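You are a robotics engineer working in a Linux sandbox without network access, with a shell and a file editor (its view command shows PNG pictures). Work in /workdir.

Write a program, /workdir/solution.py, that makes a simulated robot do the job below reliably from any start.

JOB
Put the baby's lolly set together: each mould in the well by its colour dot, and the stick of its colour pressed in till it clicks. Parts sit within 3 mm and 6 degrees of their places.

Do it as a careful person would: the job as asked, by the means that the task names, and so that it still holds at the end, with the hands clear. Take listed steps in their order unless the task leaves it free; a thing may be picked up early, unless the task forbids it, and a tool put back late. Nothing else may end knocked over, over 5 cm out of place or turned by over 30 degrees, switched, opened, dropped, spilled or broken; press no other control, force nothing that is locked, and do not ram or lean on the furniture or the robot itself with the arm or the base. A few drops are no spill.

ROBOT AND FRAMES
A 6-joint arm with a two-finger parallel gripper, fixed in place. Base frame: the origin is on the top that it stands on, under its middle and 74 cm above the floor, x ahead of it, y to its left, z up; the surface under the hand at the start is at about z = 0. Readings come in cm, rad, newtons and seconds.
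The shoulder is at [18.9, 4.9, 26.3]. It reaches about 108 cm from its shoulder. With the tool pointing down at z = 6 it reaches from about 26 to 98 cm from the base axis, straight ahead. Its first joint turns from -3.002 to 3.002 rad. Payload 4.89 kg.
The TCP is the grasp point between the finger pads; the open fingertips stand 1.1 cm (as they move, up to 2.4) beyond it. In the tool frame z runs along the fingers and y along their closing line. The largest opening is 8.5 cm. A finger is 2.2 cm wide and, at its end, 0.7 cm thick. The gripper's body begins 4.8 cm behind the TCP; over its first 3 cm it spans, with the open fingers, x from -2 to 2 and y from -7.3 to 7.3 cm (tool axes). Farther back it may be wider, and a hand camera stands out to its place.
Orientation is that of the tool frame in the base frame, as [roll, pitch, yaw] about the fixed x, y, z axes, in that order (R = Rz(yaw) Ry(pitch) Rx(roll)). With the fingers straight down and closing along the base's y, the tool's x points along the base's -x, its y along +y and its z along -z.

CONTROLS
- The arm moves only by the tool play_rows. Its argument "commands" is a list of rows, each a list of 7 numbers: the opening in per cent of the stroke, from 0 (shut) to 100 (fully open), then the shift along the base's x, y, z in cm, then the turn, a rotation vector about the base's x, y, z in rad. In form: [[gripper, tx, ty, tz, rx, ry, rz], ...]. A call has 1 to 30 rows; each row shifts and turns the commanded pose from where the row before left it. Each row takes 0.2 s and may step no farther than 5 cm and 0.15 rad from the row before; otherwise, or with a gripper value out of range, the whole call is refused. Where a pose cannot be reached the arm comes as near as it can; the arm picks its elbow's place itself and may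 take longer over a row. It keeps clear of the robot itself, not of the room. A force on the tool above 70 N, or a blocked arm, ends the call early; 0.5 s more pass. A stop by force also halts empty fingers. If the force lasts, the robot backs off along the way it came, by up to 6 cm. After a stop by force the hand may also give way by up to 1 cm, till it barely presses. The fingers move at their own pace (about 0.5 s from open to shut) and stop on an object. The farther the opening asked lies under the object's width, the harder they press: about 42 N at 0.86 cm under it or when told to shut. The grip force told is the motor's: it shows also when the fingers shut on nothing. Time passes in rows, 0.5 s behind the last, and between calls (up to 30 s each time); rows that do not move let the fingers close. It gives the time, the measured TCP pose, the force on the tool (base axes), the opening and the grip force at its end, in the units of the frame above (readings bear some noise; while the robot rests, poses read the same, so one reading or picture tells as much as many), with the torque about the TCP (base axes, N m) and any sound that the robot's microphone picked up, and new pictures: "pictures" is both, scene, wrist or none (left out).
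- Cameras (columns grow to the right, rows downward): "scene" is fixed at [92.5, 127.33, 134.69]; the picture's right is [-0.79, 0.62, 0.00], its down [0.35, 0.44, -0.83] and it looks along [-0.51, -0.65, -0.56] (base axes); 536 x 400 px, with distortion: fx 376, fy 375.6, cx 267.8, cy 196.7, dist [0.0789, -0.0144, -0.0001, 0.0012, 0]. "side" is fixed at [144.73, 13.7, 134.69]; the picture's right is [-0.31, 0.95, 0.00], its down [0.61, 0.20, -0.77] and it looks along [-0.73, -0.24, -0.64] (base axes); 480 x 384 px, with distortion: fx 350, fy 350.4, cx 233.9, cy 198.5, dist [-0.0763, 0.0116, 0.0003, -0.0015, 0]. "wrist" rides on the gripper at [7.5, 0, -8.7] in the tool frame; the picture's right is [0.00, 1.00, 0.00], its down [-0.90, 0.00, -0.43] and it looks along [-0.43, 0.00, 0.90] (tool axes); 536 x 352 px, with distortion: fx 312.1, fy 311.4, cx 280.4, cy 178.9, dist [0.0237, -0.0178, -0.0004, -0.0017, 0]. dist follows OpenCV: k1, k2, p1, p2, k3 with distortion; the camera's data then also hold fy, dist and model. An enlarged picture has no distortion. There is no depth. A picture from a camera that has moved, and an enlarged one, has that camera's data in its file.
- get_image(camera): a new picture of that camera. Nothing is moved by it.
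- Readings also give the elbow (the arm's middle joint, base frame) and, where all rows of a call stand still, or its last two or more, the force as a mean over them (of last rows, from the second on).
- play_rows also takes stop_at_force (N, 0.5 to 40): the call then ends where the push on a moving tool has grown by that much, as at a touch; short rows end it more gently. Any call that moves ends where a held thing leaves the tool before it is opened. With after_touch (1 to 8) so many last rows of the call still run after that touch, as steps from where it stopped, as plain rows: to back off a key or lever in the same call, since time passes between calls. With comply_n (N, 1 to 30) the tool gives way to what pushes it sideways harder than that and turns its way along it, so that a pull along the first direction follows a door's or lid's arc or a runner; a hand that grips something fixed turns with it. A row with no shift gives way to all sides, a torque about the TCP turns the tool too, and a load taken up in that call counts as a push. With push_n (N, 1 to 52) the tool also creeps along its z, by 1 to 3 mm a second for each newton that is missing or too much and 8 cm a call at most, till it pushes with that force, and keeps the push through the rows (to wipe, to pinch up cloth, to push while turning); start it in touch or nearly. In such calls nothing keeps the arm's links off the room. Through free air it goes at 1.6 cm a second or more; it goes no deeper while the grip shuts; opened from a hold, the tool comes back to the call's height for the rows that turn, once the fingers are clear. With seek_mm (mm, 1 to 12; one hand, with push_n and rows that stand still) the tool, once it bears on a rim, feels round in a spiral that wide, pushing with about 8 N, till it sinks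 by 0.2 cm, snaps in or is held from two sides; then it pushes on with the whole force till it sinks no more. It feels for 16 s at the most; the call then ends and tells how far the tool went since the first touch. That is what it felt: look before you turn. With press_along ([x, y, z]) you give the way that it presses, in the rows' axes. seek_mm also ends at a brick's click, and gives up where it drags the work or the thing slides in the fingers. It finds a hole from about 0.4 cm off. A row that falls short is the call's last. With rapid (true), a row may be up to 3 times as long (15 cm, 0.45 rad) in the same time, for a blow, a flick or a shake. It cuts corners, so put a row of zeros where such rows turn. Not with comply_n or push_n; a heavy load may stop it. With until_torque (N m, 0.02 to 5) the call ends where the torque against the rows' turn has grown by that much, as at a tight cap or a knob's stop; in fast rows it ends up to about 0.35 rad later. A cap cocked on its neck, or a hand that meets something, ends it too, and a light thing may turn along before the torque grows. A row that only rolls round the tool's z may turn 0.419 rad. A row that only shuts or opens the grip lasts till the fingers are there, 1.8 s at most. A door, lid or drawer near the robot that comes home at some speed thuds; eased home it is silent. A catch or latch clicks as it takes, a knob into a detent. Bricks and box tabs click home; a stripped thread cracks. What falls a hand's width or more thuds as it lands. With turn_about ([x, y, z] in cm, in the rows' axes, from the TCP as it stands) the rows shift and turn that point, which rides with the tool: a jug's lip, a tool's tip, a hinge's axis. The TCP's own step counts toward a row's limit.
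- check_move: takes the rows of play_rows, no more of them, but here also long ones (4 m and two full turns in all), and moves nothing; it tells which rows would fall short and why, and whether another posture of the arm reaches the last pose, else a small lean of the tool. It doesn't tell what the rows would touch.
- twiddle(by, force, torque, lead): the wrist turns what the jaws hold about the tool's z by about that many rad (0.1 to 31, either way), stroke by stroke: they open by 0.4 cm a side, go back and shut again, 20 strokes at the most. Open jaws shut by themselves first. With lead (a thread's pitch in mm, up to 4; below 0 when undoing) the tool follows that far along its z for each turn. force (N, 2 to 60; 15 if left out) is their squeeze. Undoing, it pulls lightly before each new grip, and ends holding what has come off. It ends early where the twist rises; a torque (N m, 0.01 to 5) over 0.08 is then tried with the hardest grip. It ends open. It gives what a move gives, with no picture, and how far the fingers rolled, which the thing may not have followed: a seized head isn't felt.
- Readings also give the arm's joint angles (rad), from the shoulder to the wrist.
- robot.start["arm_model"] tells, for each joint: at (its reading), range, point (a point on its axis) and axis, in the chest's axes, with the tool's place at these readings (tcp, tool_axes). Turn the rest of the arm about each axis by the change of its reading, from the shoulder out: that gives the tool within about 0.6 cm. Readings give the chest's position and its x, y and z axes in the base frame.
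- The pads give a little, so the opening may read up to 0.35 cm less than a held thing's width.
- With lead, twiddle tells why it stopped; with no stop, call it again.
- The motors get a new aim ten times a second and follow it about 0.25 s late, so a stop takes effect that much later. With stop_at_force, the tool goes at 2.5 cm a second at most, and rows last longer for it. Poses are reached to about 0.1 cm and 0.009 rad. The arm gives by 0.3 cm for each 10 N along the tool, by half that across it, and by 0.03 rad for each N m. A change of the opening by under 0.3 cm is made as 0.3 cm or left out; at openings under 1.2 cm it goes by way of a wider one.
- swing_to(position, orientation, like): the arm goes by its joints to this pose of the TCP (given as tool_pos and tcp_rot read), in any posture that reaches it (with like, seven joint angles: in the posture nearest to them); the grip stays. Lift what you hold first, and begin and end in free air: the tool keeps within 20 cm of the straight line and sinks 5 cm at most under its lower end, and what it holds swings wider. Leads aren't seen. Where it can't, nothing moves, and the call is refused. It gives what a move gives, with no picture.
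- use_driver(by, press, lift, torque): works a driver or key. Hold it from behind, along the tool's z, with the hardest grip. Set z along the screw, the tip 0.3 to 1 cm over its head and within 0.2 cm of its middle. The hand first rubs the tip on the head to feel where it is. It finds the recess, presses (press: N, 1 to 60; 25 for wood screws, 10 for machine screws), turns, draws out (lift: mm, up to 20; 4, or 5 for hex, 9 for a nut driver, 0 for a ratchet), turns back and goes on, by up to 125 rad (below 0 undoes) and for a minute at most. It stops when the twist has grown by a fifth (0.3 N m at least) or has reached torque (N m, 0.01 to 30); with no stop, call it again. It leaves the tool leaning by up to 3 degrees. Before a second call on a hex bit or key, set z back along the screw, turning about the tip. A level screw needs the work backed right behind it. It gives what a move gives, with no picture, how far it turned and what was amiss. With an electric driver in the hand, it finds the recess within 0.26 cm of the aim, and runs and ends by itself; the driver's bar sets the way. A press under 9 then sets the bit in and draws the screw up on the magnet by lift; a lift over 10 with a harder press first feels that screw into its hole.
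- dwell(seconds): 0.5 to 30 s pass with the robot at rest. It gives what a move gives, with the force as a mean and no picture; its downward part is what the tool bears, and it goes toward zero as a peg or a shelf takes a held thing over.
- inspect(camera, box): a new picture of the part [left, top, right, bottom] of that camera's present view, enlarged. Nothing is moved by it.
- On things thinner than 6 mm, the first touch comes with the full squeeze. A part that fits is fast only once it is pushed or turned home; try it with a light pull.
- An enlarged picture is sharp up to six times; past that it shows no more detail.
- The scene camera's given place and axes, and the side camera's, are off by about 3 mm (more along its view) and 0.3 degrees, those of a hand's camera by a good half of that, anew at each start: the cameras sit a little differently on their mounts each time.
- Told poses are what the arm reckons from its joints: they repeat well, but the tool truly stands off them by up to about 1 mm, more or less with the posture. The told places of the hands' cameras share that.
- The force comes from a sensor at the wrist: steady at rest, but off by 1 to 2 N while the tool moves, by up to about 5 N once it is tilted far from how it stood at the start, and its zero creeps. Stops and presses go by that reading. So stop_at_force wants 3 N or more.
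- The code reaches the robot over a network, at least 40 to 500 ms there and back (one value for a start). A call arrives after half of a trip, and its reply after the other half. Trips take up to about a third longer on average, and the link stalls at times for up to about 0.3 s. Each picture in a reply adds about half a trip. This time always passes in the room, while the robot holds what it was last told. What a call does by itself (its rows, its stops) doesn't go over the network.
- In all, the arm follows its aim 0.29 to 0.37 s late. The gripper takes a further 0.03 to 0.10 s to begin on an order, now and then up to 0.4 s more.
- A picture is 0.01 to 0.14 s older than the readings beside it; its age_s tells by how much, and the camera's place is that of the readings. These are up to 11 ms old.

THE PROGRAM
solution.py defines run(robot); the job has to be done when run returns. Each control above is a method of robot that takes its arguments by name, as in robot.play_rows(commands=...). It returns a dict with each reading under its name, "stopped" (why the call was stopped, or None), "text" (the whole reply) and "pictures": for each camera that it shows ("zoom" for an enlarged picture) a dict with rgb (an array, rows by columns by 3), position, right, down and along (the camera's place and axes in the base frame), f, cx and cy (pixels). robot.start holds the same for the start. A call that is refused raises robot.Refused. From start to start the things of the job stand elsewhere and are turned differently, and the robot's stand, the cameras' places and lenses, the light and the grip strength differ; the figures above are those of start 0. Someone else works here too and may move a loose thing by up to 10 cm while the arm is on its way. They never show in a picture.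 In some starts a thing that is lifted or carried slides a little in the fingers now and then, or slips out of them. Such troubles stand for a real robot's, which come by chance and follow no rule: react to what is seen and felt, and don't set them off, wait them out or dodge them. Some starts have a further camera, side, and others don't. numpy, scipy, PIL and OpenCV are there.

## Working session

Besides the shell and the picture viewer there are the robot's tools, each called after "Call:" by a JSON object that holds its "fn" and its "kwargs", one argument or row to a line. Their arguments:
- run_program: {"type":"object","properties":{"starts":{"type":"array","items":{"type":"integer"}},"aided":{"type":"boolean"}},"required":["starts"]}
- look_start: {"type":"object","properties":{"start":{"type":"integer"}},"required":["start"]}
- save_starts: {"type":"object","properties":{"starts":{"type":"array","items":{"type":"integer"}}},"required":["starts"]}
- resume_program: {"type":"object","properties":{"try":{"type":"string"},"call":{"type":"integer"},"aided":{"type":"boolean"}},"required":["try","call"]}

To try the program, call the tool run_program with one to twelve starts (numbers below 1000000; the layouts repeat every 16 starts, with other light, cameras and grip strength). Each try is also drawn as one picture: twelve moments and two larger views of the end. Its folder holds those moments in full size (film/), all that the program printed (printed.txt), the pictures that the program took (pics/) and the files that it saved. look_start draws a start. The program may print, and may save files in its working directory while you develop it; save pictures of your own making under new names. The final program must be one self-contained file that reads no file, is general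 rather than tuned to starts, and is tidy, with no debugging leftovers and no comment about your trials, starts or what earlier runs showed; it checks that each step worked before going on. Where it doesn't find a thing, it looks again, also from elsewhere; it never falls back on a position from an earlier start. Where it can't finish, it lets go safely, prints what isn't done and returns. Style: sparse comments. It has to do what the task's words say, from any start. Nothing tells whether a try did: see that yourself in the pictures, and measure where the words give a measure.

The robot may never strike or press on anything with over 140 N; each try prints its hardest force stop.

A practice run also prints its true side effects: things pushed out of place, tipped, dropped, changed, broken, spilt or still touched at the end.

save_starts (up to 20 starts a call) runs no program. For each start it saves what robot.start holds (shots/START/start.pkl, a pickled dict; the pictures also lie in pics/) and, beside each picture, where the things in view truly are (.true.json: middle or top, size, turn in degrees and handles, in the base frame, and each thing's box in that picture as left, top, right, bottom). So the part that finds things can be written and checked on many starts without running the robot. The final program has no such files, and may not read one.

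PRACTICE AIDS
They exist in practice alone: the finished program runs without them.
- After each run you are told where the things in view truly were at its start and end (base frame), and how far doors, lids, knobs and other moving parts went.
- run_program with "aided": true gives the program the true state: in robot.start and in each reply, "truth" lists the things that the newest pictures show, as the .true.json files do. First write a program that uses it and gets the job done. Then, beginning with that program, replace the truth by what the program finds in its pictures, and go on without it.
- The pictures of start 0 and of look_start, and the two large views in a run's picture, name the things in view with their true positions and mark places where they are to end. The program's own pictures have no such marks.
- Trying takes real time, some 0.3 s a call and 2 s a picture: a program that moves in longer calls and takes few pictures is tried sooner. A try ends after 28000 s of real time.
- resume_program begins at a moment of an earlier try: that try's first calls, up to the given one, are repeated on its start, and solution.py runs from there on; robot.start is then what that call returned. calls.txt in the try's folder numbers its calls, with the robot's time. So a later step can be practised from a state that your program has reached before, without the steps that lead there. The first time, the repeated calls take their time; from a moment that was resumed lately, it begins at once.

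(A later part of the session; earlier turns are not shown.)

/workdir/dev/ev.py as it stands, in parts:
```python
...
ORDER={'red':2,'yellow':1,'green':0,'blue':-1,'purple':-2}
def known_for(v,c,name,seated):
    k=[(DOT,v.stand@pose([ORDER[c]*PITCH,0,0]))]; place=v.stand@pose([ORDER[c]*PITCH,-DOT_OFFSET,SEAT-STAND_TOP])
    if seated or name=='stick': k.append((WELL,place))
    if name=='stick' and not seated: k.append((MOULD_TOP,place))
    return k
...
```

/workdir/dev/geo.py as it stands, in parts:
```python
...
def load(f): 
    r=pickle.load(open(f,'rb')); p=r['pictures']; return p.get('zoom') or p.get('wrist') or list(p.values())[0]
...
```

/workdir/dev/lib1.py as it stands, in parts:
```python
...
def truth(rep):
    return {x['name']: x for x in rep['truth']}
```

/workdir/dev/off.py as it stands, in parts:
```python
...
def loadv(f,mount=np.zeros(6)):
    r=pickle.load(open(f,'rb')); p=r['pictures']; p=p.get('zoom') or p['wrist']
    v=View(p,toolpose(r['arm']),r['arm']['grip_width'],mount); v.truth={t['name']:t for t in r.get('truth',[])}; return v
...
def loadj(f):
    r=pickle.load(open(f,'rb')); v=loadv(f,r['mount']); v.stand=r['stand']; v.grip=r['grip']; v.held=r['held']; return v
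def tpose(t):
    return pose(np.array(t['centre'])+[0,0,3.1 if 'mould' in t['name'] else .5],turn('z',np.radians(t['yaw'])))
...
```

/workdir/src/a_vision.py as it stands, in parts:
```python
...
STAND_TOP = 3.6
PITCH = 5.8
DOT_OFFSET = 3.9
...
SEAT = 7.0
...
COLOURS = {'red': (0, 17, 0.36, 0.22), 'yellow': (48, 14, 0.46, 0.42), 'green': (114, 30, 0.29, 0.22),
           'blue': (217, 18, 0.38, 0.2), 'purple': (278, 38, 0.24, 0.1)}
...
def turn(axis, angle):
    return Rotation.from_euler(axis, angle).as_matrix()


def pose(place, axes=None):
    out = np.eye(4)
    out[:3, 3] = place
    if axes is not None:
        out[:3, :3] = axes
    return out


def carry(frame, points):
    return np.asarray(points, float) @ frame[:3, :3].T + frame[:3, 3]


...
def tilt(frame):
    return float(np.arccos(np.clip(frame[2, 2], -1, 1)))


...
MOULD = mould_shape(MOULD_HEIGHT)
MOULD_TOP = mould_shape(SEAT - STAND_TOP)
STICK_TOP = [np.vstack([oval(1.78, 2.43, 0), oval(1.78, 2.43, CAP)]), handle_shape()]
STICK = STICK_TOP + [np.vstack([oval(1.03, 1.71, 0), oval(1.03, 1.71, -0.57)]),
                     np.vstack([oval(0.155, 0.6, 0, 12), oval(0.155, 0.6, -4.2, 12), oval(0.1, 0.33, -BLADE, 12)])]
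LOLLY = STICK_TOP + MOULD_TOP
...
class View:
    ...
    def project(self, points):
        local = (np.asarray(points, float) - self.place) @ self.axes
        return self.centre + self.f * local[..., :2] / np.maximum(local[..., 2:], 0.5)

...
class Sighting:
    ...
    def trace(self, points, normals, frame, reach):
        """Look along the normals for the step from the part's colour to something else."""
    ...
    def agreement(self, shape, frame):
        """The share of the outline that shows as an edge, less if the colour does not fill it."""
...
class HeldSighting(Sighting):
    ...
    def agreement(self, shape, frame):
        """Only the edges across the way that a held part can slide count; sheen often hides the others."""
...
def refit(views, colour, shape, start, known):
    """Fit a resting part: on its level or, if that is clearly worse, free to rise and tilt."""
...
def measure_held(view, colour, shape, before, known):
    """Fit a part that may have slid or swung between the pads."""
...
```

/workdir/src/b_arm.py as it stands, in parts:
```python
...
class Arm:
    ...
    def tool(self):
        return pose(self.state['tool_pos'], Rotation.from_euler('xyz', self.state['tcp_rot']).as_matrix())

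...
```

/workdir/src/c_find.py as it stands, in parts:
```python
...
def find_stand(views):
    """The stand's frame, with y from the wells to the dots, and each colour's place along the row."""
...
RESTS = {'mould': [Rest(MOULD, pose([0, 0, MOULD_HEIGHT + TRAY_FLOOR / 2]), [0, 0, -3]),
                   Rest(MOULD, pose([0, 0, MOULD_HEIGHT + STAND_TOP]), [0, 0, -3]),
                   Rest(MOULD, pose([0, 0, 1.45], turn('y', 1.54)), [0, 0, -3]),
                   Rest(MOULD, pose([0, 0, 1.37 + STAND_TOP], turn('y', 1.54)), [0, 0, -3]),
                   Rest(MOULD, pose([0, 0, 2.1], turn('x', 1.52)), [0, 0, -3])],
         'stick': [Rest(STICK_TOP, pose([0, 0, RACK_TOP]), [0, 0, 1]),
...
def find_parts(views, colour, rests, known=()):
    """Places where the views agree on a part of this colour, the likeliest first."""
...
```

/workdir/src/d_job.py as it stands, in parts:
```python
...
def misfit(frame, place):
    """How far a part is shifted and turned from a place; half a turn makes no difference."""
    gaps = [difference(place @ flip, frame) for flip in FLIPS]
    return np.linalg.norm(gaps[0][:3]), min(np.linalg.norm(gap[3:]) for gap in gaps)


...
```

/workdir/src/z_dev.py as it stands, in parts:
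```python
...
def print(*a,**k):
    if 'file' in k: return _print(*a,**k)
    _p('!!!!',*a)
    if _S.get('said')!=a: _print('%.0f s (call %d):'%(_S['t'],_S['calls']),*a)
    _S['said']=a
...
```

View /tmp/a.png

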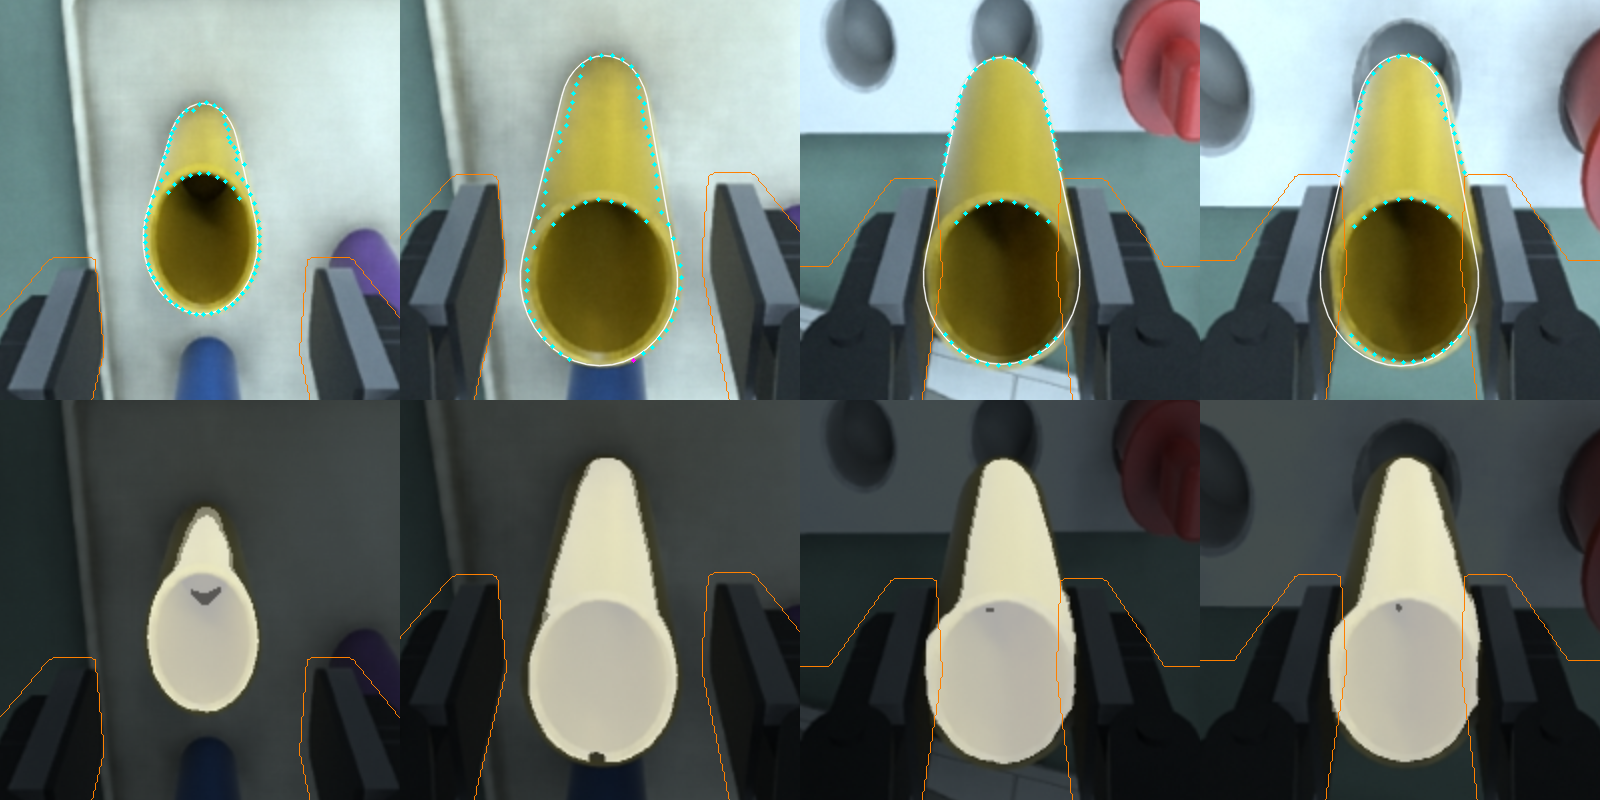

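```bash
cd /workdir; cat dev/ev.py; nproc; for d in runs/01[4-9]* runs/02*; do n=$(ls $d/v*.pkl 2>/dev/null | wc -l); a=$(grep -c 'true tilt' $d/trace.txt 2>/dev/null); echo -n "${d#runs/}:$n/$a "; done; echo; du -sh runs
```

```text
exec(open('/workdir/dev/off.py').read())
import re,os
def cases(runs):
    for D in runs:
        look=None; seen=set()
        for l in open(D+'/trace.txt'):
            m=re.search(r'LOOK v(\d+)',l)
            if m: look=int(m.group(1))
            m=re.search(r'fit (\w+)<(\w+) (\w+) (\w+) score ([\d.]+)',l)
            if m and (look,m.group(3),m.group(4)) not in seen:
                seen.add((look,m.group(3),m.group(4))); yield D,look,m.group(1),m.group(2),m.group(3),m.group(4),float(m.group(5))
ORDER={'red':2,'yellow':1,'green':0,'blue':-1,'purple':-2}
def known_for(v,c,name,seated):
    k=[(DOT,v.stand@pose([ORDER[c]*PITCH,0,0]))]; place=v.stand@pose([ORDER[c]*PITCH,-DOT_OFFSET,SEAT-STAND_TOP])
    if seated or name=='stick': k.append((WELL,place))
    if name=='stick' and not seated: k.append((MOULD_TOP,place))
    return k
RUNS=sorted(glob.glob('/workdir/runs/01[12]_start*'))
2
014_start10:76/92 014_start11:77/106 014_start12:70/97 014_start13:76/99 014_start14:76/98 014_start15:78/110 014_start17:78/126 014_start25:80/135 014_start5:76/93 014_start6:76/92 014_start7:76/106 014_start8:78/137 015_start1001:76/0 015_start100154:77/0 015_start110171:76/0 015_start120188:76/0 015_start2018:77/0 015_start3035:82/0 015_start4052:76/0 015_start50069:76/0 015_start60086:76/0 015_start70103:76/0 015_start80120:76/0 015_start900137:80/0 016_start0:59/106 016_start1:79/94 016_start2:71/109 016_start3:101/149 017_start2001:76/0 017_start2003:77/0 017_start2004:77/0 017_start2005:77/0 017_start2006:77/0 017_start2007:78/0 017_start2009:78/0 017_start2011:77/0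 017_start2012:77/0 017_start2013:77/0 017_start2014:77/0 017_start2015:77/0 018_start2001:0/ 019_start2001:0/ 020_start0:112/128 020_start2:90/97 020_start2001:187/205 020_start3:99/114 021_start2001:231/302 021_start4:124/142 021_start5:355/219 021_start6:106/150 021_start7:214/261 021_start9:106/126 022_start4001:90/0 022_start4003:84/0 022_start4004:88/0 022_start4005:88/0 022_start4009:86/0 022_start4012:85/0 023_start5008:0/ 023_start5009:0/ 023_start5010:0/ 023_start5011:0/ 023_start5012:0/ 023_start5013:0/ 023_start5014:0/ 023_start5015:0/ 023_start5016:0/ 023_start5017:0/ 023_start5018:0/ 023_start5019:0/ 024_start5009:147/171 024_start5011:152/155 
5.9G	runs
```

```bash
cd /workdir; cat > /tmp/y2.py <<'EOF'
exec(open('/workdir/dev/off.py').read())
D='/workdir/runs/024_start5011/'
for n in (26,27,30):
    v=loadj(D+'v%03d.pkl'%n); T=tpose(v.truth['yellow lolly mould'])
    for q in ([1.27,0,-3],[-1.27,0,-3],[1.2,0,-5],[-1.2,0,-5]):
        u=v.project(carry(T,q)); c=v.project(carry(T,[0,0,q[2]])); s=int(np.sign(u[0]-c[0])); x,y=np.int32(np.round(u))
        row=v.rgb[y,[x+s*k for k in range(-10,6)]]
        hsv=cv2.cvtColor(np.float32(row[None])/255,cv2.COLOR_RGB2HSV)[0]
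        print(n,q,'\n G',row[:,1],'\n B',row[:,2],'\n hue',np.int32(hsv[:,0]),'\n sat',np.int32(hsv[:,1]*100))
EOF
python3 /tmp/y2.py; ls shots | tr '\n' ' '; python3 - <<'EOF'
import json,glob
for s in (3,19):
    for f in glob.glob(f'/workdir/shots/{s}/pics/*scene*.true.json'):
        d=json.load(open(f)); d=d if isinstance(d,list) else d.get('things',d)
        print(s,[ (t['name'],t.get('centre')) for t in d][:4])
EOF
```

```text
26 [1.27, 0, -3] 
 G [ 57  62  67  70  79 111 144 163 189 201 205 205 205 191 190 191] 
 B [  7   8   7   2   3  22  44  54  75  85  99 121 151 165 180 188] 
 hue [ 51  50  51  53  53  52  53  54  55  55  56  58  65  85 137 167] 
 sat [89 88 90 97 96 82 71 68 62 59 53 41 26 13  7  7]
26 [-1.27, 0, -3] 
 G [ 42  47  51  55  61  92 140 169 195 200 199 203 219 230 226 220] 
 B [  5   3   2   0   0  12  44  62  82  90  97 113 151 187 205 211] 
 hue [ 49  50  50  50  50  51  53  54  55  55  56  59  63  75 102 149] 
 sat [89 94 96 99 99 88 71 65 59 56 52 44 31 18  9  8]
26 [1.2, 0, -5] 
 G [202 197 194 192 194 193 192 193 194 199 203 202 185 176 175 176] 
 B [ 90  92  97 101 109 116 120 126 131 140 152 165 164 166 168 170] 
 hue [ 56  55  54  55  56  55  56  56  57  59  63  69  91 129 147 152] 
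 sat [56 55 52 49 45 41 39 36 33 29 25 18 11  6  7  7]
26 [-1.2, 0, -5] 
 G [206 204 202 200 200 202 203 207 209 210 215 221 221 215 213 214] 
 B [ 90  95  98 104 110 117 121 129 136 142 154 170 187 197 204 208] 
 hue [ 57  56  57  57  57  57  57  59  59  60  63  68  79 106 148 161] 
 sat [57 54 52 49 46 42 41 37 35 32 28 23 15  8  7  8]
27 [1.27, 0, -3] 
 G [162 160 159 158 158 156 156 156 156 156 161 169 175 176 177 180] 
 B [ 73  73  76  80  81  84  87  92  99 107 121 142 161 171 174 178] 
 hue [ 53  54  54  53  54  55  56  58  57  59  64  75 111 159 169 173] 
 sat [57 56 54 52 50 48 45 41 37 31 24 15  7  8  9  9]
27 [-1.27, 0, -3] 
 G [187 187 186 186 188 186 186 188 188 189 192 195 202 213 208 208] 
 B [ 82  85  88  91  95  98 103 110 116 124 133 143 163 189 197 203] 
 hue [ 54  55  55  55  56  55  55  56  56  58  58  62  67  87 135 162] 
 sat [58 56 54 53 51 49 46 43 39 35 31 26 19 11  7  8]
27 [1.2, 0, -5] 
 G [181 179 174 173 171 171 168 167 170 172 175 180 172 161 163 166] 
 B [ 84  85  84  87  91  95  98 102 109 117 130 147 152 152 158 162] 
 hue [ 53  54  53  54  54  55  55  55  57  56  58  63  78 120 154 161] 
 sat [56 55 54 52 49 46 43 40 36 33 26 18 11  5  7  7]
27 [-1.2, 0, -5] 
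 G [190 189 189 189 190 190 191 192 195 197 203 211 219 220 213 212] 
 B [ 84  86  90  93  97 101 106 113 122 130 143 162 184 199 202 206] 
 hue [ 55  54  54  54  55  55  56  56  56  57  59  63  73  97 138 158] 
 sat [57 56 54 53 51 48 45 42 38 34 29 23 15  9  7  8]
30 [1.27, 0, -3] 
 G [176 175 174 173 173 171 170 168 166 165 148  72  45  52  52  70] 
 B [ 98 101 105 109 114 118 123 126 130 136 129  65  45  55  59  78] 
 hue [ 56  56  58  58  58  59  61  62  65  70  82 111 179 192 204 202] 
 sat [45 43 40 37 34 30 27 24 21 17 12  9 17 27 28 26]
30 [-1.27, 0, -3] 
 G [202 201 200 198 200 200 198 198 196 192 188 183 183 185 191 112] 
 B [ 85  84  85  86  89  91  91  94  95  97  98 100 111 130 160 102] 
 hue [ 54  54  53  53  53  53  53  53  53  52  52  52  53  55  63 108] 
 sat [60 60 60 59 58 57 56 55 54 52 51 48 42 31 16  8]
30 [1.2, 0, -5] 
 G [187 185 183 182 184 188 191 195 200 208 221 218 219 220 220 221] 
 B [107 108 111 116 123 132 139 149 163 183 213 226 235 238 238 239] 
 hue [ 55  55  56  57  59  58  62  65  71  84 151 195 201 202 202 202] 
 sat [44 43 40 37 33 30 27 23 18 12  7 14 18 20 20 19]
30 [-1.2, 0, -5] 
 G [217 215 215 214 213 209 209 206 206 206 206 209 211 217 237 251] 
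 B [ 98  99 102 104 107 108 112 114 117 122 126 134 148 173 215 247] 
 hue [ 55  55  55  54  55  54  54  54  54  54  55  55  56  62  95 169] 
 sat [56 55 54 53 51 50 48 47 45 43 40 37 31 20  9  9]
0 1 10 11 12 13 14 15 16 17 18 19 2 20 21 22 23 24 25 26 27 28 29 3 30 31 32 33 34 35 4 5 6 7 8 9 3 [('lolly stand', [49.3, -19.2, 1.8]), ('red lolly mould', [84.9, -21.5, 3.5]), ('yellow lolly mould', [72.3, -15.0, 3.5]), ('green lolly mould', [83.0, -12.7, 3.5])]
19 [('lolly stand', [49.3, -19.2, 1.8]), ('red lolly mould', [84.9, -21.5, 3.5]), ('yellow lolly mould', [72.3, -15.0, 3.5]), ('green lolly mould', [83.0, -12.7, 3.5])]
```

```bash
cd /workdir; cat > dev/mkset.py <<'EOF'
exec(open('/workdir/dev/ev.py').read())
import json
def layout_truth(s):
    T={}
    for f in glob.glob(f'/workdir/shots/{s%16}/pics/*.true.json')+glob.glob(f'/workdir/shots/{s%16+16}/pics/*.true.json'):
        d=json.load(open(f)); d=d if isinstance(d,list) else d.get('things',d)
        for t in d: T[t['name']]=t
    return T
S=[]
for D in sorted(glob.glob('/workdir/runs/01[457]_*')+glob.glob('/workdir/runs/02[2-9]_*')+glob.glob('/workdir/runs/03*')):
    if not os.path.exists(D+'/trace.txt'): continue
    s=int(D.split('start')[1]); LT=layout_truth(s); look=None; seen=set(); first={}; placed=set()
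    for l in open(D+'/trace.txt'):
        m=re.search(r'LOOK v(\d+)',l)
        if m: look=int(m[1])
        m=re.search(r'fit (\w+)<(\w+) (\w+) (\w+) score ([\d.]+) \[(.*?)\] yaw (\S+) tilt (\S+)',l)
        if not m or (look,m[3],m[4]) in seen: continue
        seen.add((look,m[3],m[4])); f=D+'/v%03d.pkl'%look; r=pickle.load(open(f,'rb')); c,k=m[3],m[4]
        centre=np.array(m[6].split(),float); t=LT.get(f'{c} lolly {k}')
        if r['grip'] is not None and r['held']==f'{c} {k}':
            tt=next((x for x in r.get('truth') or [] if x['name']==f'{c} lolly {k}'),None)
            S.append(dict(f=f,c=c,k=k,what='held',grip=r['grip'],truth=tt and tt['centre'],old=float(m[5])))
        elif t and np.linalg.norm(centre-t['centre'])<1 and m[1] not in('finds',):
            S.append(dict(f=f,c=c,k=k,what='rest',ref=tpose(t),old=float(m[5])))
        elif r['stand'] is not None:
            place=r['stand']@pose([ORDER[c]*PITCH,-DOT_OFFSET,SEAT-STAND_TOP])
            if np.linalg.norm(centre-carry(place,[0,0,-3.1 if k=='mould' else -.5]))<.4 and m[1]!='finds': S.append(dict(f=f,c=c,k=k,what='seat',ref=place,old=float(m[5])))
pickle.dump(S,open('/workdir/dev/set.pkl','wb'))
import collections; print(collections.Counter((x['what'],x['k']) for x in S))
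EOF
python3 dev/mkset.py
cat > dev/evset.py <<'EOF'
import os; os.environ['OMP_NUM_THREADS']=os.environ['OPENBLAS_NUM_THREADS']='1'
exec(open('/workdir/dev/ev.py').read())
import multiprocessing as mp
cv2.setNumThreads(1)
tag=sys.argv[1]; only=sys.argv[2].split(',') if len(sys.argv)>2 and sys.argv[2]!='all' else list(ORDER)
if len(sys.argv)>3: exec(open(sys.argv[3]).read())
S=[x for x in pickle.load(open('/workdir/dev/set.pkl','rb')) if x['c'] in only]
def one(i):
    x=S[i]; v=loadj(x['f']); c,k=x['c'],x['k']; g=np.random.default_rng(int(x['f'][-7:-4])); mid=[0,0,-3.1 if k=='mould' else -.5]
    if x['what']=='held':
        ref=v.tool@x['grip']; shape=MOULD if k=='mould' else STICK; kn=known_for(v,c,k,False)
        r=measure_held(v,c,shape,ref,kn); base=HeldSighting(v,c,kn).agreement(shape,ref)
        out=dict(base=base,terr=None if x['truth'] is None else np.linalg.norm(carry(r.pose,mid)-x['truth']),berr=None if x['truth'] is None else np.linalg.norm(carry(ref,mid)-x['truth']))
    else:
        ref=x['ref']; seated=x['what']=='seat'; shape={('mould',0):MOULD,('mould',1):MOULD_TOP,('stick',0):STICK_TOP,('stick',1):LOLLY}[k,seated]
        start=pose(ref[:3,3]+np.r_[g.normal(0,.12,2),0],turn('z',g.normal(0,.03))@ref[:3,:3])
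        r=refit([v],c,shape,start,known_for(v,c,k,seated)); out={}
    sh,an=misfit(r.pose,ref)
    return dict(x,score=r.score,err=np.linalg.norm(carry(r.pose,mid)-carry(ref,mid)),ang=np.degrees(an),tilt=np.degrees(tilt(r.pose)),**out)
with mp.Pool(2) as p: R=p.map(one,range(len(S)),20)
pickle.dump(R,open(f'/tmp/res_{tag}.pkl','wb'))
for what in('rest','seat','held'):
  for k in('mould','stick'):
    for c in only:
        Q=[r for r in R if r['what']==what and r['k']==k and r['c']==c]; a=lambda n:np.array([r[n] for r in Q if r.get(n) is not None])
        print('%s %s %-6s n%4d score p1 %.2f p5 %.2f p50 %.2f <.82:%3d <.7:%2d | err p50 %.2f p95 %.2f max %.2f >.3:%3d | ang p95 %.1f max %.1f'%(what,k,c,len(Q),*np.percentile(a('score'),[1,5,50]),(a('score')<.82).sum(),(a('score')<.7).sum(),*np.percentile(a('err'),[50,95,100]),(a('err')>.3).sum(),*np.percentile(a('ang'),[95,100])),
          '| true err p95 %.2f max %.2f >.35:%d'%(*np.percentile(a('terr'),[95,100]),(a('terr')>.35).sum()) if what=='held' else '')
EOF
time python3 dev/evset.py base
```

```text
Counter({('rest', 'mould'): 662, ('rest', 'stick'): 654, ('held', 'mould'): 497, ('seat', 'stick'): 368, ('held', 'stick'): 225, ('seat', 'mould'): 220})
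rest mould red    n 132 score p1 0.85 p5 0.89 p50 0.97 <.82:  1 <.7: 0 | err p50 0.12 p95 0.21 max 0.25 >.3:  0 | ang p95 0.7 max 1.2 
rest mould yellow n 132 score p1 0.89 p5 0.95 p50 1.00 <.82:  1 <.7: 0 | err p50 0.11 p95 0.22 max 0.60 >.3:  2 | ang p95 0.9 max 5.2 
rest mould green  n 133 score p1 0.84 p5 0.89 p50 0.99 <.82:  1 <.7: 0 | err p50 0.11 p95 0.22 max 0.31 >.3:  2 | ang p95 1.2 max 2.9 
rest mould blue   n 133 score p1 0.83 p5 0.86 p50 0.97 <.82:  1 <.7: 0 | err p50 0.11 p95 0.19 max 0.38 >.3:  3 | ang p95 0.8 max 3.4 
rest mould purple n 132 score p1 0.80 p5 0.91 p50 0.96 <.82:  2 <.7: 0 | err p50 0.11 p95 0.18 max 0.31 >.3:  2 | ang p95 0.9 max 1.2 
rest stick red    n 132 score p1 0.95 p5 0.98 p50 1.00 <.82:  0 <.7: 0 | err p50 0.15 p95 0.33 max 0.44 >.3: 17 | ang p95 0.7 max 2.7 
rest stick yellow n 126 score p1 0.93 p5 0.96 p50 1.00 <.82:  0 <.7: 0 | err p50 0.20 p95 0.37 max 0.41 >.3: 19 | ang p95 1.2 max 3.5 
rest stick green  n 132 score p1 0.93 p5 0.94 p50 1.00 <.82:  0 <.7: 0 | err p50 0.17 p95 0.32 max 0.37 >.3: 11 | ang p95 1.7 max 3.8 
rest stick blue   n 135 score p1 0.98 p5 0.99 p50 1.00 <.82:  0 <.7: 0 | err p50 0.19 p95 0.37 max 0.42 >.3: 23 | ang p95 1.0 max 1.6 
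rest stick purple n 129 score p1 0.97 p5 0.99 p50 1.00 <.82:  0 <.7: 0 | err p50 0.20 p95 0.33 max 0.38 >.3: 15 | ang p95 0.9 max 2.3 
seat mould red    n  44 score p1 1.00 p5 1.00 p50 1.00 <.82:  0 <.7: 0 | err p50 0.08 p95 0.13 max 0.15 >.3:  0 | ang p95 0.9 max 1.0 
seat mould yellow n  42 score p1 1.00 p5 1.00 p50 1.00 <.82:  0 <.7: 0 | err p50 0.08 p95 0.11 max 0.14 >.3:  0 | ang p95 1.3 max 1.6 
seat mould green  n  44 score p1 0.97 p5 0.97 p50 1.00 <.82:  0 <.7: 0 | err p50 0.08 p95 0.13 max 0.13 >.3:  0 | ang p95 1.2 max 1.4 
seat mould blue   n  46 score p1 1.00 p5 1.00 p50 1.00 <.82:  0 <.7: 0 | err p50 0.08 p95 0.12 max 0.14 >.3:  0 | ang p95 1.1 max 1.2 
seat mould purple n  44 score p1 0.97 p5 1.00 p50 1.00 <.82:  0 <.7: 0 | err p50 0.06 p95 0.13 max 0.16 >.3:  0 | ang p95 1.3 max 1.4 
seat stick red    n  69 score p1 0.96 p5 0.98 p50 1.00 <.82:  0 <.7: 0 | err p50 0.07 p95 0.17 max 0.20 >.3:  0 | ang p95 0.8 max 1.0 
seat stick yellow n  64 score p1 0.93 p5 1.00 p50 1.00 <.82:  0 <.7: 0 | err p50 0.09 p95 0.17 max 0.19 >.3:  0 | ang p95 1.3 max 1.9 
seat stick green  n 101 score p1 0.92 p5 0.95 p50 1.00 <.82:  0 <.7: 0 | err p50 0.09 p95 0.18 max 0.19 >.3:  0 | ang p95 4.9 max 5.7 
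seat stick blue   n  66 score p1 0.90 p5 0.96 p50 1.00 <.82:  0 <.7: 0 | err p50 0.09 p95 0.18 max 0.22 >.3:  0 | ang p95 1.5 max 1.9 
seat stick purple n  68 score p1 0.95 p5 0.97 p50 1.00 <.82:  0 <.7: 0 | err p50 0.09 p95 0.17 max 0.21 >.3:  0 | ang p95 1.2 max 1.2 
held mould red    n  89 score p1 0.97 p5 0.98 p50 1.00 <.82:  0 <.7: 0 | err p50 0.07 p95 0.40 max 1.11 >.3:  8 | ang p95 0.9 max 2.2 | true err p95 0.22 max 0.26 >.35:0
held mould yellow n 142 score p1 0.77 p5 0.78 p50 0.97 <.82: 16 <.7: 1 | err p50 0.11 p95 1.05 max 1.40 >.3: 42 | ang p95 12.2 max 18.0 | true err p95 1.04 max 1.19 >.35:19
held mould green  n  90 score p1 0.91 p5 0.94 p50 0.98 <.82:  0 <.7: 0 | err p50 0.11 p95 0.39 max 1.02 >.3: 10 | ang p95 1.6 max 10.8 | true err p95 0.24 max 0.30 >.35:0
held mould blue   n  88 score p1 0.98 p5 1.00 p50 1.00 <.82:  0 <.7: 0 | err p50 0.09 p95 0.38 max 0.80 >.3:  5 | ang p95 1.0 max 2.7 | true err p95 0.23 max 0.24 >.35:0
held mould purple n  88 score p1 0.86 p5 0.95 p50 1.00 <.82:  0 <.7: 0 | err p50 0.09 p95 0.23 max 0.43 >.3:  3 | ang p95 1.0 max 2.0 | true err p95 0.21 max 0.25 >.35:0
held stick red    n  45 score p1 0.92 p5 0.94 p50 1.00 <.82:  0 <.7: 0 | err p50 0.10 p95 0.44 max 0.73 >.3:  5 | ang p95 2.9 max 3.9 | true err p95 0.22 max 0.26 >.35:0
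held stick yellow n  45 score p1 0.94 p5 0.96 p50 1.00 <.82:  0 <.7: 0 | err p50 0.11 p95 0.61 max 1.22 >.3:  5 | ang p95 1.9 max 3.7 | true err p95 0.22 max 0.24 >.35:0
held stick green  n  45 score p1 0.90 p5 0.96 p50 1.00 <.82:  0 <.7: 0 | err p50 0.13 p95 0.41 max 0.68 >.3:  5 | ang p95 2.9 max 3.6 | true err p95 0.22 max 0.24 >.35:0
held stick blue   n  46 score p1 0.91 p5 0.96 p50 1.00 <.82:  0 <.7: 0 | err p50 0.13 p95 0.43 max 0.60 >.3:  7 | ang p95 3.7 max 4.8 | true err p95 0.25 max 0.27 >.35:0
held stick purple n  44 score p1 0.96 p5 0.97 p50 1.00 <.82:  0 <.7: 0 | err p50 0.11 p95 0.39 max 0.95 >.3:  3 | ang p95 2.0 max 6.7 | true err p95 0.23 max 0.25 >.35:0
real	0m56.545s
user	1m43.370s
sys	0m7.074s
```

```bash
cd /workdir; mkvar(){ python3 - "$@" <<'EOF'
import sys
name=sys.argv[1]; s=open('/workdir/src/a_vision.py').read()
for a,b in zip(sys.argv[2::2],sys.argv[3::2]):
    assert s.count(a)==1,a; s=s.replace(a,b)
open(f'/tmp/var_{name}.py','w').write(s)
EOF
}
mkvar tanh "np.sqrt(slope)" "np.tanh(slope / stride / 15)"
mkvar tanh25 "np.sqrt(slope)" "np.tanh(slope / stride / 25)"
mkvar pri "[0.4, 0.8, 1]" "[0.6, 0.85, 1]"
mkvar both "np.sqrt(slope)" "np.tanh(slope / stride / 15)" "[0.4, 0.8, 1]" "[0.55, 0.85, 1]"
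for v in tanh tanh25 pri both; do echo == $v; python3 dev/evset.py $v yellow /tmp/var_$v.py; done
```

```text
== tanh
rest mould yellow n 132 score p1 0.89 p5 0.96 p50 1.00 <.82:  1 <.7: 1 | err p50 0.10 p95 0.21 max 0.28 >.3:  0 | ang p95 0.9 max 1.3 
rest stick yellow n 126 score p1 0.93 p5 0.96 p50 1.00 <.82:  0 <.7: 0 | err p50 0.20 p95 0.37 max 0.42 >.3: 19 | ang p95 1.1 max 3.4 
seat mould yellow n  42 score p1 1.00 p5 1.00 p50 1.00 <.82:  0 <.7: 0 | err p50 0.08 p95 0.11 max 0.14 >.3:  0 | ang p95 1.4 max 1.4 
seat stick yellow n  64 score p1 0.94 p5 1.00 p50 1.00 <.82:  0 <.7: 0 | err p50 0.09 p95 0.17 max 0.19 >.3:  0 | ang p95 1.3 max 2.0 
held mould yellow n 142 score p1 0.88 p5 0.92 p50 1.00 <.82:  1 <.7: 0 | err p50 0.10 p95 1.10 max 1.73 >.3: 40 | ang p95 11.1 max 15.1 | true err p95 0.25 max 0.76 >.35:1
held stick yellow n  45 score p1 0.96 p5 0.96 p50 1.00 <.82:  0 <.7: 0 | err p50 0.11 p95 0.37 max 1.17 >.3:  4 | ang p95 1.8 max 3.7 | true err p95 0.22 max 0.23 >.35:0
== tanh25
rest mould yellow n 132 score p1 0.94 p5 0.96 p50 1.00 <.82:  0 <.7: 0 | err p50 0.11 p95 0.21 max 0.28 >.3:  0 | ang p95 0.9 max 2.4 
rest stick yellow n 126 score p1 0.94 p5 0.96 p50 1.00 <.82:  1 <.7: 0 | err p50 0.20 p95 0.37 max 0.41 >.3: 19 | ang p95 1.0 max 3.4 
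seat mould yellow n  42 score p1 1.00 p5 1.00 p50 1.00 <.82:  0 <.7: 0 | err p50 0.08 p95 0.11 max 0.14 >.3:  0 | ang p95 1.4 max 1.5 
seat stick yellow n  64 score p1 0.93 p5 1.00 p50 1.00 <.82:  0 <.7: 0 | err p50 0.09 p95 0.17 max 0.19 >.3:  0 | ang p95 1.3 max 2.0 
held mould yellow n 142 score p1 0.90 p5 0.92 p50 1.00 <.82:  0 <.7: 0 | err p50 0.11 p95 1.11 max 1.73 >.3: 41 | ang p95 11.1 max 15.1 | true err p95 0.23 max 0.25 >.35:0
held stick yellow n  45 score p1 0.93 p5 0.96 p50 1.00 <.82:  0 <.7: 0 | err p50 0.10 p95 0.37 max 1.18 >.3:  4 | ang p95 1.8 max 3.7 | true err p95 0.22 max 0.23 >.35:0
== pri
rest mould yellow n 132 score p1 0.94 p5 0.96 p50 1.00 <.82:  1 <.7: 0 | err p50 0.11 p95 0.21 max 0.28 >.3:  0 | ang p95 0.8 max 1.3 
rest stick yellow n 126 score p1 0.93 p5 0.96 p50 1.00 <.82:  0 <.7: 0 | err p50 0.20 p95 0.37 max 0.41 >.3: 19 | ang p95 1.2 max 3.5 
seat mould yellow n  42 score p1 1.00 p5 1.00 p50 1.00 <.82:  0 <.7: 0 | err p50 0.08 p95 0.11 max 0.14 >.3:  0 | ang p95 1.3 max 1.6 
seat stick yellow n  64 score p1 0.93 p5 1.00 p50 1.00 <.82:  0 <.7: 0 | err p50 0.09 p95 0.17 max 0.19 >.3:  0 | ang p95 1.3 max 1.9 
held mould yellow n 142 score p1 0.91 p5 0.92 p50 1.00 <.82:  0 <.7: 0 | err p50 0.11 p95 1.10 max 1.74 >.3: 42 | ang p95 11.1 max 15.1 | true err p95 0.23 max 0.25 >.35:0
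held stick yellow n  45 score p1 0.96 p5 0.97 p50 1.00 <.82:  0 <.7: 0 | err p50 0.10 p95 0.37 max 1.17 >.3:  4 | ang p95 1.8 max 3.7 | true err p95 0.22 max 0.24 >.35:0
== both
rest mould yellow n 132 score p1 0.94 p5 0.96 p50 1.00 <.82:  0 <.7: 0 | err p50 0.11 p95 0.21 max 0.28 >.3:  0 | ang p95 0.7 max 1.2 
rest stick yellow n 126 score p1 0.94 p5 0.98 p50 1.00 <.82:  0 <.7: 0 | err p50 0.20 p95 0.37 max 0.42 >.3: 19 | ang p95 1.1 max 3.4 
seat mould yellow n  42 score p1 1.00 p5 1.00 p50 1.00 <.82:  0 <.7: 0 | err p50 0.08 p95 0.11 max 0.14 >.3:  0 | ang p95 1.4 max 1.4 
seat stick yellow n  64 score p1 0.94 p5 1.00 p50 1.00 <.82:  0 <.7: 0 | err p50 0.09 p95 0.17 max 0.19 >.3:  0 | ang p95 1.3 max 2.0 
held mould yellow n 142 score p1 0.92 p5 0.93 p50 1.00 <.82:  0 <.7: 0 | err p50 0.11 p95 1.11 max 1.74 >.3: 42 | ang p95 11.1 max 15.1 | true err p95 0.23 max 0.25 >.35:0
held stick yellow n  45 score p1 0.96 p5 0.96 p50 1.00 <.82:  0 <.7: 0 | err p50 0.10 p95 0.36 max 1.18 >.3:  4 | ang p95 1.8 max 3.7 | true err p95 0.22 max 0.23 >.35:0
```

```bash
cd /workdir; mkvar(){ python3 - "$@" <<'EOF'
import sys
name=sys.argv[1]; s=open('/workdir/src/a_vision.py').read()
for a,b in zip(sys.argv[2::2],sys.argv[3::2]):
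    assert s.count(a)==1,a; s=s.replace(a,b)
open(f'/tmp/var_{name}.py','w').write(s)
EOF
}
mkvar b2 "np.sqrt(slope)" "np.tanh(slope / min(1, stride) / 20)" "[0.4, 0.8, 1]" "[0.55, 0.85, 1]"
python3 dev/evset.py b2 all /tmp/var_b2.py
```

```text
rest mould red    n 132 score p1 0.87 p5 0.91 p50 0.97 <.82:  0 <.7: 0 | err p50 0.12 p95 0.21 max 0.25 >.3:  0 | ang p95 0.8 max 1.1 
rest mould yellow n 132 score p1 0.94 p5 0.96 p50 1.00 <.82:  0 <.7: 0 | err p50 0.11 p95 0.21 max 0.28 >.3:  0 | ang p95 0.8 max 1.2 
rest mould green  n 133 score p1 0.85 p5 0.91 p50 0.99 <.82:  1 <.7: 0 | err p50 0.11 p95 0.20 max 0.31 >.3:  1 | ang p95 1.1 max 1.5 
rest mould blue   n 133 score p1 0.90 p5 0.91 p50 0.99 <.82:  0 <.7: 0 | err p50 0.12 p95 0.18 max 0.31 >.3:  2 | ang p95 0.7 max 1.5 
rest mould purple n 132 score p1 0.89 p5 0.92 p50 0.97 <.82:  0 <.7: 0 | err p50 0.11 p95 0.18 max 0.32 >.3:  2 | ang p95 0.9 max 1.2 
rest stick red    n 132 score p1 0.95 p5 0.98 p50 1.00 <.82:  0 <.7: 0 | err p50 0.15 p95 0.33 max 0.44 >.3: 17 | ang p95 0.7 max 2.7 
rest stick yellow n 126 score p1 0.94 p5 0.98 p50 1.00 <.82:  0 <.7: 0 | err p50 0.20 p95 0.37 max 0.41 >.3: 20 | ang p95 1.0 max 3.4 
rest stick green  n 132 score p1 0.93 p5 0.94 p50 1.00 <.82:  0 <.7: 0 | err p50 0.17 p95 0.33 max 0.37 >.3: 10 | ang p95 1.3 max 3.1 
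rest stick blue   n 135 score p1 0.97 p5 0.99 p50 1.00 <.82:  0 <.7: 0 | err p50 0.20 p95 0.37 max 0.42 >.3: 24 | ang p95 0.9 max 1.6 
rest stick purple n 129 score p1 0.96 p5 0.99 p50 1.00 <.82:  0 <.7: 0 | err p50 0.20 p95 0.33 max 0.38 >.3: 15 | ang p95 0.8 max 1.3 
seat mould red    n  44 score p1 1.00 p5 1.00 p50 1.00 <.82:  0 <.7: 0 | err p50 0.08 p95 0.13 max 0.14 >.3:  0 | ang p95 0.8 max 1.1 
seat mould yellow n  42 score p1 1.00 p5 1.00 p50 1.00 <.82:  0 <.7: 0 | err p50 0.08 p95 0.11 max 0.14 >.3:  0 | ang p95 1.4 max 1.5 
seat mould green  n  44 score p1 0.97 p5 0.97 p50 1.00 <.82:  0 <.7: 0 | err p50 0.08 p95 0.13 max 0.13 >.3:  0 | ang p95 1.3 max 1.3 
seat mould blue   n  46 score p1 1.00 p5 1.00 p50 1.00 <.82:  0 <.7: 0 | err p50 0.08 p95 0.12 max 0.14 >.3:  0 | ang p95 1.1 max 1.3 
seat mould purple n  44 score p1 0.97 p5 0.97 p50 1.00 <.82:  0 <.7: 0 | err p50 0.06 p95 0.13 max 0.16 >.3:  0 | ang p95 1.2 max 1.5 
seat stick red    n  69 score p1 0.96 p5 0.98 p50 1.00 <.82:  0 <.7: 0 | err p50 0.07 p95 0.17 max 0.20 >.3:  0 | ang p95 0.8 max 1.0 
seat stick yellow n  64 score p1 0.94 p5 1.00 p50 1.00 <.82:  0 <.7: 0 | err p50 0.09 p95 0.17 max 0.19 >.3:  0 | ang p95 1.3 max 2.0 
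seat stick green  n 101 score p1 0.92 p5 0.97 p50 1.00 <.82:  0 <.7: 0 | err p50 0.09 p95 0.18 max 0.19 >.3:  0 | ang p95 4.9 max 5.6 
seat stick blue   n  66 score p1 0.90 p5 0.96 p50 1.00 <.82:  0 <.7: 0 | err p50 0.09 p95 0.18 max 0.22 >.3:  0 | ang p95 1.5 max 1.9 
seat stick purple n  68 score p1 0.95 p5 0.97 p50 1.00 <.82:  0 <.7: 0 | err p50 0.09 p95 0.17 max 0.21 >.3:  0 | ang p95 1.2 max 1.4 
held mould red    n  89 score p1 0.97 p5 0.98 p50 1.00 <.82:  0 <.7: 0 | err p50 0.07 p95 0.41 max 1.11 >.3:  8 | ang p95 1.0 max 2.1 | true err p95 0.21 max 0.24 >.35:0
held mould yellow n 142 score p1 0.90 p5 0.93 p50 1.00 <.82:  0 <.7: 0 | err p50 0.11 p95 1.13 max 1.74 >.3: 42 | ang p95 11.1 max 15.1 | true err p95 0.23 max 0.26 >.35:0
held mould green  n  90 score p1 0.90 p5 0.92 p50 0.99 <.82:  0 <.7: 0 | err p50 0.11 p95 0.39 max 1.03 >.3:  9 | ang p95 1.6 max 10.7 | true err p95 0.26 max 0.27 >.35:0
held mould blue   n  88 score p1 0.98 p5 0.99 p50 1.00 <.82:  0 <.7: 0 | err p50 0.09 p95 0.38 max 0.80 >.3:  5 | ang p95 1.0 max 2.7 | true err p95 0.24 max 0.25 >.35:0
held mould purple n  88 score p1 0.90 p5 0.96 p50 1.00 <.82:  0 <.7: 0 | err p50 0.09 p95 0.23 max 0.43 >.3:  3 | ang p95 1.1 max 2.0 | true err p95 0.22 max 0.25 >.35:0
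held stick red    n  45 score p1 0.92 p5 0.94 p50 1.00 <.82:  0 <.7: 0 | err p50 0.10 p95 0.44 max 0.73 >.3:  5 | ang p95 2.9 max 3.9 | true err p95 0.21 max 0.26 >.35:0
held stick yellow n  45 score p1 0.93 p5 0.96 p50 1.00 <.82:  0 <.7: 0 | err p50 0.10 p95 0.37 max 1.18 >.3:  4 | ang p95 1.8 max 3.7 | true err p95 0.22 max 0.24 >.35:0
held stick green  n  45 score p1 0.88 p5 0.93 p50 0.99 <.82:  0 <.7: 0 | err p50 0.13 p95 0.41 max 0.68 >.3:  5 | ang p95 2.9 max 3.6 | true err p95 0.22 max 0.23 >.35:0
held stick blue   n  46 score p1 0.91 p5 0.96 p50 1.00 <.82:  0 <.7: 0 | err p50 0.13 p95 0.43 max 0.60 >.3:  7 | ang p95 3.6 max 4.8 | true err p95 0.25 max 0.27 >.35:0
held stick purple n  44 score p1 0.97 p5 0.98 p50 1.00 <.82:  0 <.7: 0 | err p50 0.10 p95 0.39 max 0.95 >.3:  3 | ang p95 2.0 max 6.7 | true err p95 0.23 max 0.25 >.35:0
```

```bash
cd /workdir; cat > dev/evsurvey.py <<'EOF'
import os; os.environ['OMP_NUM_THREADS']=os.environ['OPENBLAS_NUM_THREADS']='1'
exec(open('/workdir/dev/ev.py').read())
import multiprocessing as mp, json
cv2.setNumThreads(1)
for a in sys.argv[1:]: exec(open(a).read())
def layout_truth(s):
    T={}
    for f in glob.glob(f'/workdir/shots/{s%16}/pics/*.true.json')+glob.glob(f'/workdir/shots/{s%16+16}/pics/*.true.json'):
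        d=json.load(open(f)); d=d if isinstance(d,list) else d.get('things',d)
        for t in d: T[t['name']]=t
    return T
DS=[D for D in sorted(glob.glob('/workdir/runs/01[57]_*')+glob.glob('/workdir/runs/02[2-9]_*')+glob.glob('/workdir/runs/03*')) if os.path.exists(D+'/trace.txt')]
def one(D):
    LT=layout_truth(int(D.split('start')[1])); n=[int(m) for m in re.findall(r'LOOK v(\d+) overviews<survey',open(D+'/trace.txt').read())]
    views=[loadv(D+'/v%03d.pkl'%i) for i in n]; out=[]
    ok=find_stand(views) is not None
    for c in COLOURS:
        for k in('mould','stick'):
            t=LT.get(f'{c} lolly {k}')
            if not t: continue
            F=find_parts(views,c,RESTS[k][:1]); good=[f.score for f in F if np.linalg.norm(f.pose[:2,3]-t['centre'][:2])<1.2]; bad=[f.score for f in F if np.linalg.norm(f.pose[:2,3]-t['centre'][:2])>=1.2]
            out.append((max(good,default=0),max(bad,default=0),D[14:],c,k,ok))
    return out
with mp.Pool(2) as p: R=sum(p.map(one,DS,1),[])
print(len(R),'stand missed',{r[2] for r in R if not r[5]}); print('lowest true',[(round(r[0],2),*r[2:5]) for r in sorted(R)[:6]]); print('highest false',[(round(r[1],2),round(r[0],2),*r[2:5]) for r in sorted(R,key=lambda r:-r[1])[:6]])
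EOF
python3 dev/evsurvey.py; python3 dev/evsurvey.py /tmp/var_b2.py
python3 - <<'EOF'
import pickle,numpy as np
R=[r for r in pickle.load(open('/tmp/res_b2.pkl','rb')) if r['what']=='held' and (r['err']>.2 or r['ang']>2) and '5011' not in r['f']]
print(len(R)); 
for r in sorted(R,key=lambda r:r['score']-r['base'])[:25]: print(r['f'][14:],r['c'],r['k'],'err %.2f ang %.1f score %.2f base %.2f'%(r['err'],r['ang'],r['score'],r['base']),r['terr'] and '%.2f %.2f'%(r['terr'],r['berr']))
EOF
```

```text
320 stand missed set()
lowest true [(0.79, '022_start4009', 'yellow', 'mould'), (0.82, '015_start900137', 'yellow', 'mould'), (0.85, '017_start2015', 'yellow', 'mould'), (0.85, '015_start80120', 'yellow', 'mould'), (0.85, '024_start5009', 'yellow', 'mould'), (0.85, '017_start2009', 'yellow', 'mould')]
highest false [(0.91, 0.99, '015_start110171', 'yellow', 'stick'), (0.87, 0.98, '015_start3035', 'yellow', 'stick'), (0.85, 0.98, '017_start2011', 'yellow', 'stick'), (0.82, 0.98, '015_start900137', 'green', 'stick'), (0.81, 1.0, '022_start4003', 'purple', 'stick'), (0.81, 1.0, '024_start5011', 'purple', 'stick')]
320 stand missed set()
lowest true [(0.8, '015_start900137', 'yellow', 'mould'), (0.81, '022_start4009', 'yellow', 'mould'), (0.84, '015_start1001', 'yellow', 'mould'), (0.85, '022_start4012', 'green', 'mould'), (0.85, '017_start2012', 'yellow', 'mould'), (0.85, '017_start2015', 'yellow', 'mould')]
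highest false [(0.91, 0.99, '015_start110171', 'yellow', 'stick'), (0.87, 0.99, '015_start3035', 'yellow', 'stick'), (0.85, 0.98, '017_start2011', 'yellow', 'stick'), (0.81, 1.0, '022_start4003', 'purple', 'stick'), (0.81, 1.0, '024_start5011', 'purple', 'stick'), (0.79, 0.94, '017_start2001', 'green', 'stick')]
109
015_start3035/v029.pkl yellow mould err 0.21 ang 0.7 score 0.90 base 0.99 None
014_start10/v030.pkl yellow mould err 0.24 ang 0.5 score 0.91 base 0.93 0.20 0.10
015_start50069/v062.pkl blue stick err 0.24 ang 0.5 score 0.99 base 0.99 None
015_start100154/v017.pkl red mould err 0.21 ang 0.3 score 1.00 base 0.98 None
022_start4009/v043.pkl yellow stick err 1.18 ang 1.9 score 1.00 base 0.93 None
014_start15/v070.pkl purple mould err 0.23 ang 0.3 score 1.00 base 0.90 0.20 0.09
015_start900137/v064.pkl blue stick err 0.26 ang 3.4 score 1.00 base 0.87 None
015_start900137/v063.pkl blue stick err 0.32 ang 0.6 score 1.00 base 0.82 None
014_start7/v023.pkl red stick err 0.22 ang 0.7 score 1.00 base 0.80 0.05 0.19
022_start4012/v031.pkl yellow mould err 0.34 ang 2.1 score 0.98 base 0.77 None
022_start4001/v048.pkl green mould err 0.25 ang 1.3 score 0.98 base 0.75 None
017_start2003/v062.pkl blue stick err 0.39 ang 3.6 score 0.96 base 0.73 None
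015_start70103/v055.pkl blue mould err 0.29 ang 2.7 score 1.00 base 0.76 None
015_start3035/v031.pkl yellow mould err 0.61 ang 4.6 score 0.92 base 0.68 None
015_start70103/v042.pkl green mould err 0.40 ang 2.4 score 1.00 base 0.75 None
015_start900137/v066.pkl blue stick err 0.28 ang 3.7 score 0.98 base 0.73 None
015_start80120/v042.pkl green mould err 0.24 ang 0.7 score 0.96 base 0.69 None
015_start100154/v042.pkl green mould err 0.25 ang 0.9 score 0.99 base 0.70 None
015_start3035/v032.pkl yellow mould err 0.56 ang 4.5 score 1.00 base 0.70 None
015_start60086/v030.pkl yellow mould err 0.30 ang 0.8 score 1.00 base 0.70 None
015_start4052/v023.pkl red stick err 0.21 ang 0.2 score 1.00 base 0.70 None
015_start50069/v075.pkl purple stick err 0.21 ang 0.4 score 0.99 base 0.69 None
014_start8/v038.pkl yellow stick err 0.20 ang 0.5 score 0.99 base 0.69 0.14 0.08
014_start8/v032.pkl yellow mould err 1.11 ang 11.1 score 1.00 base 0.69 0.18 1.27
022_start4009/v058.pkl green stick err 0.37 ang 3.3 score 1.00 base 0.68 None
```

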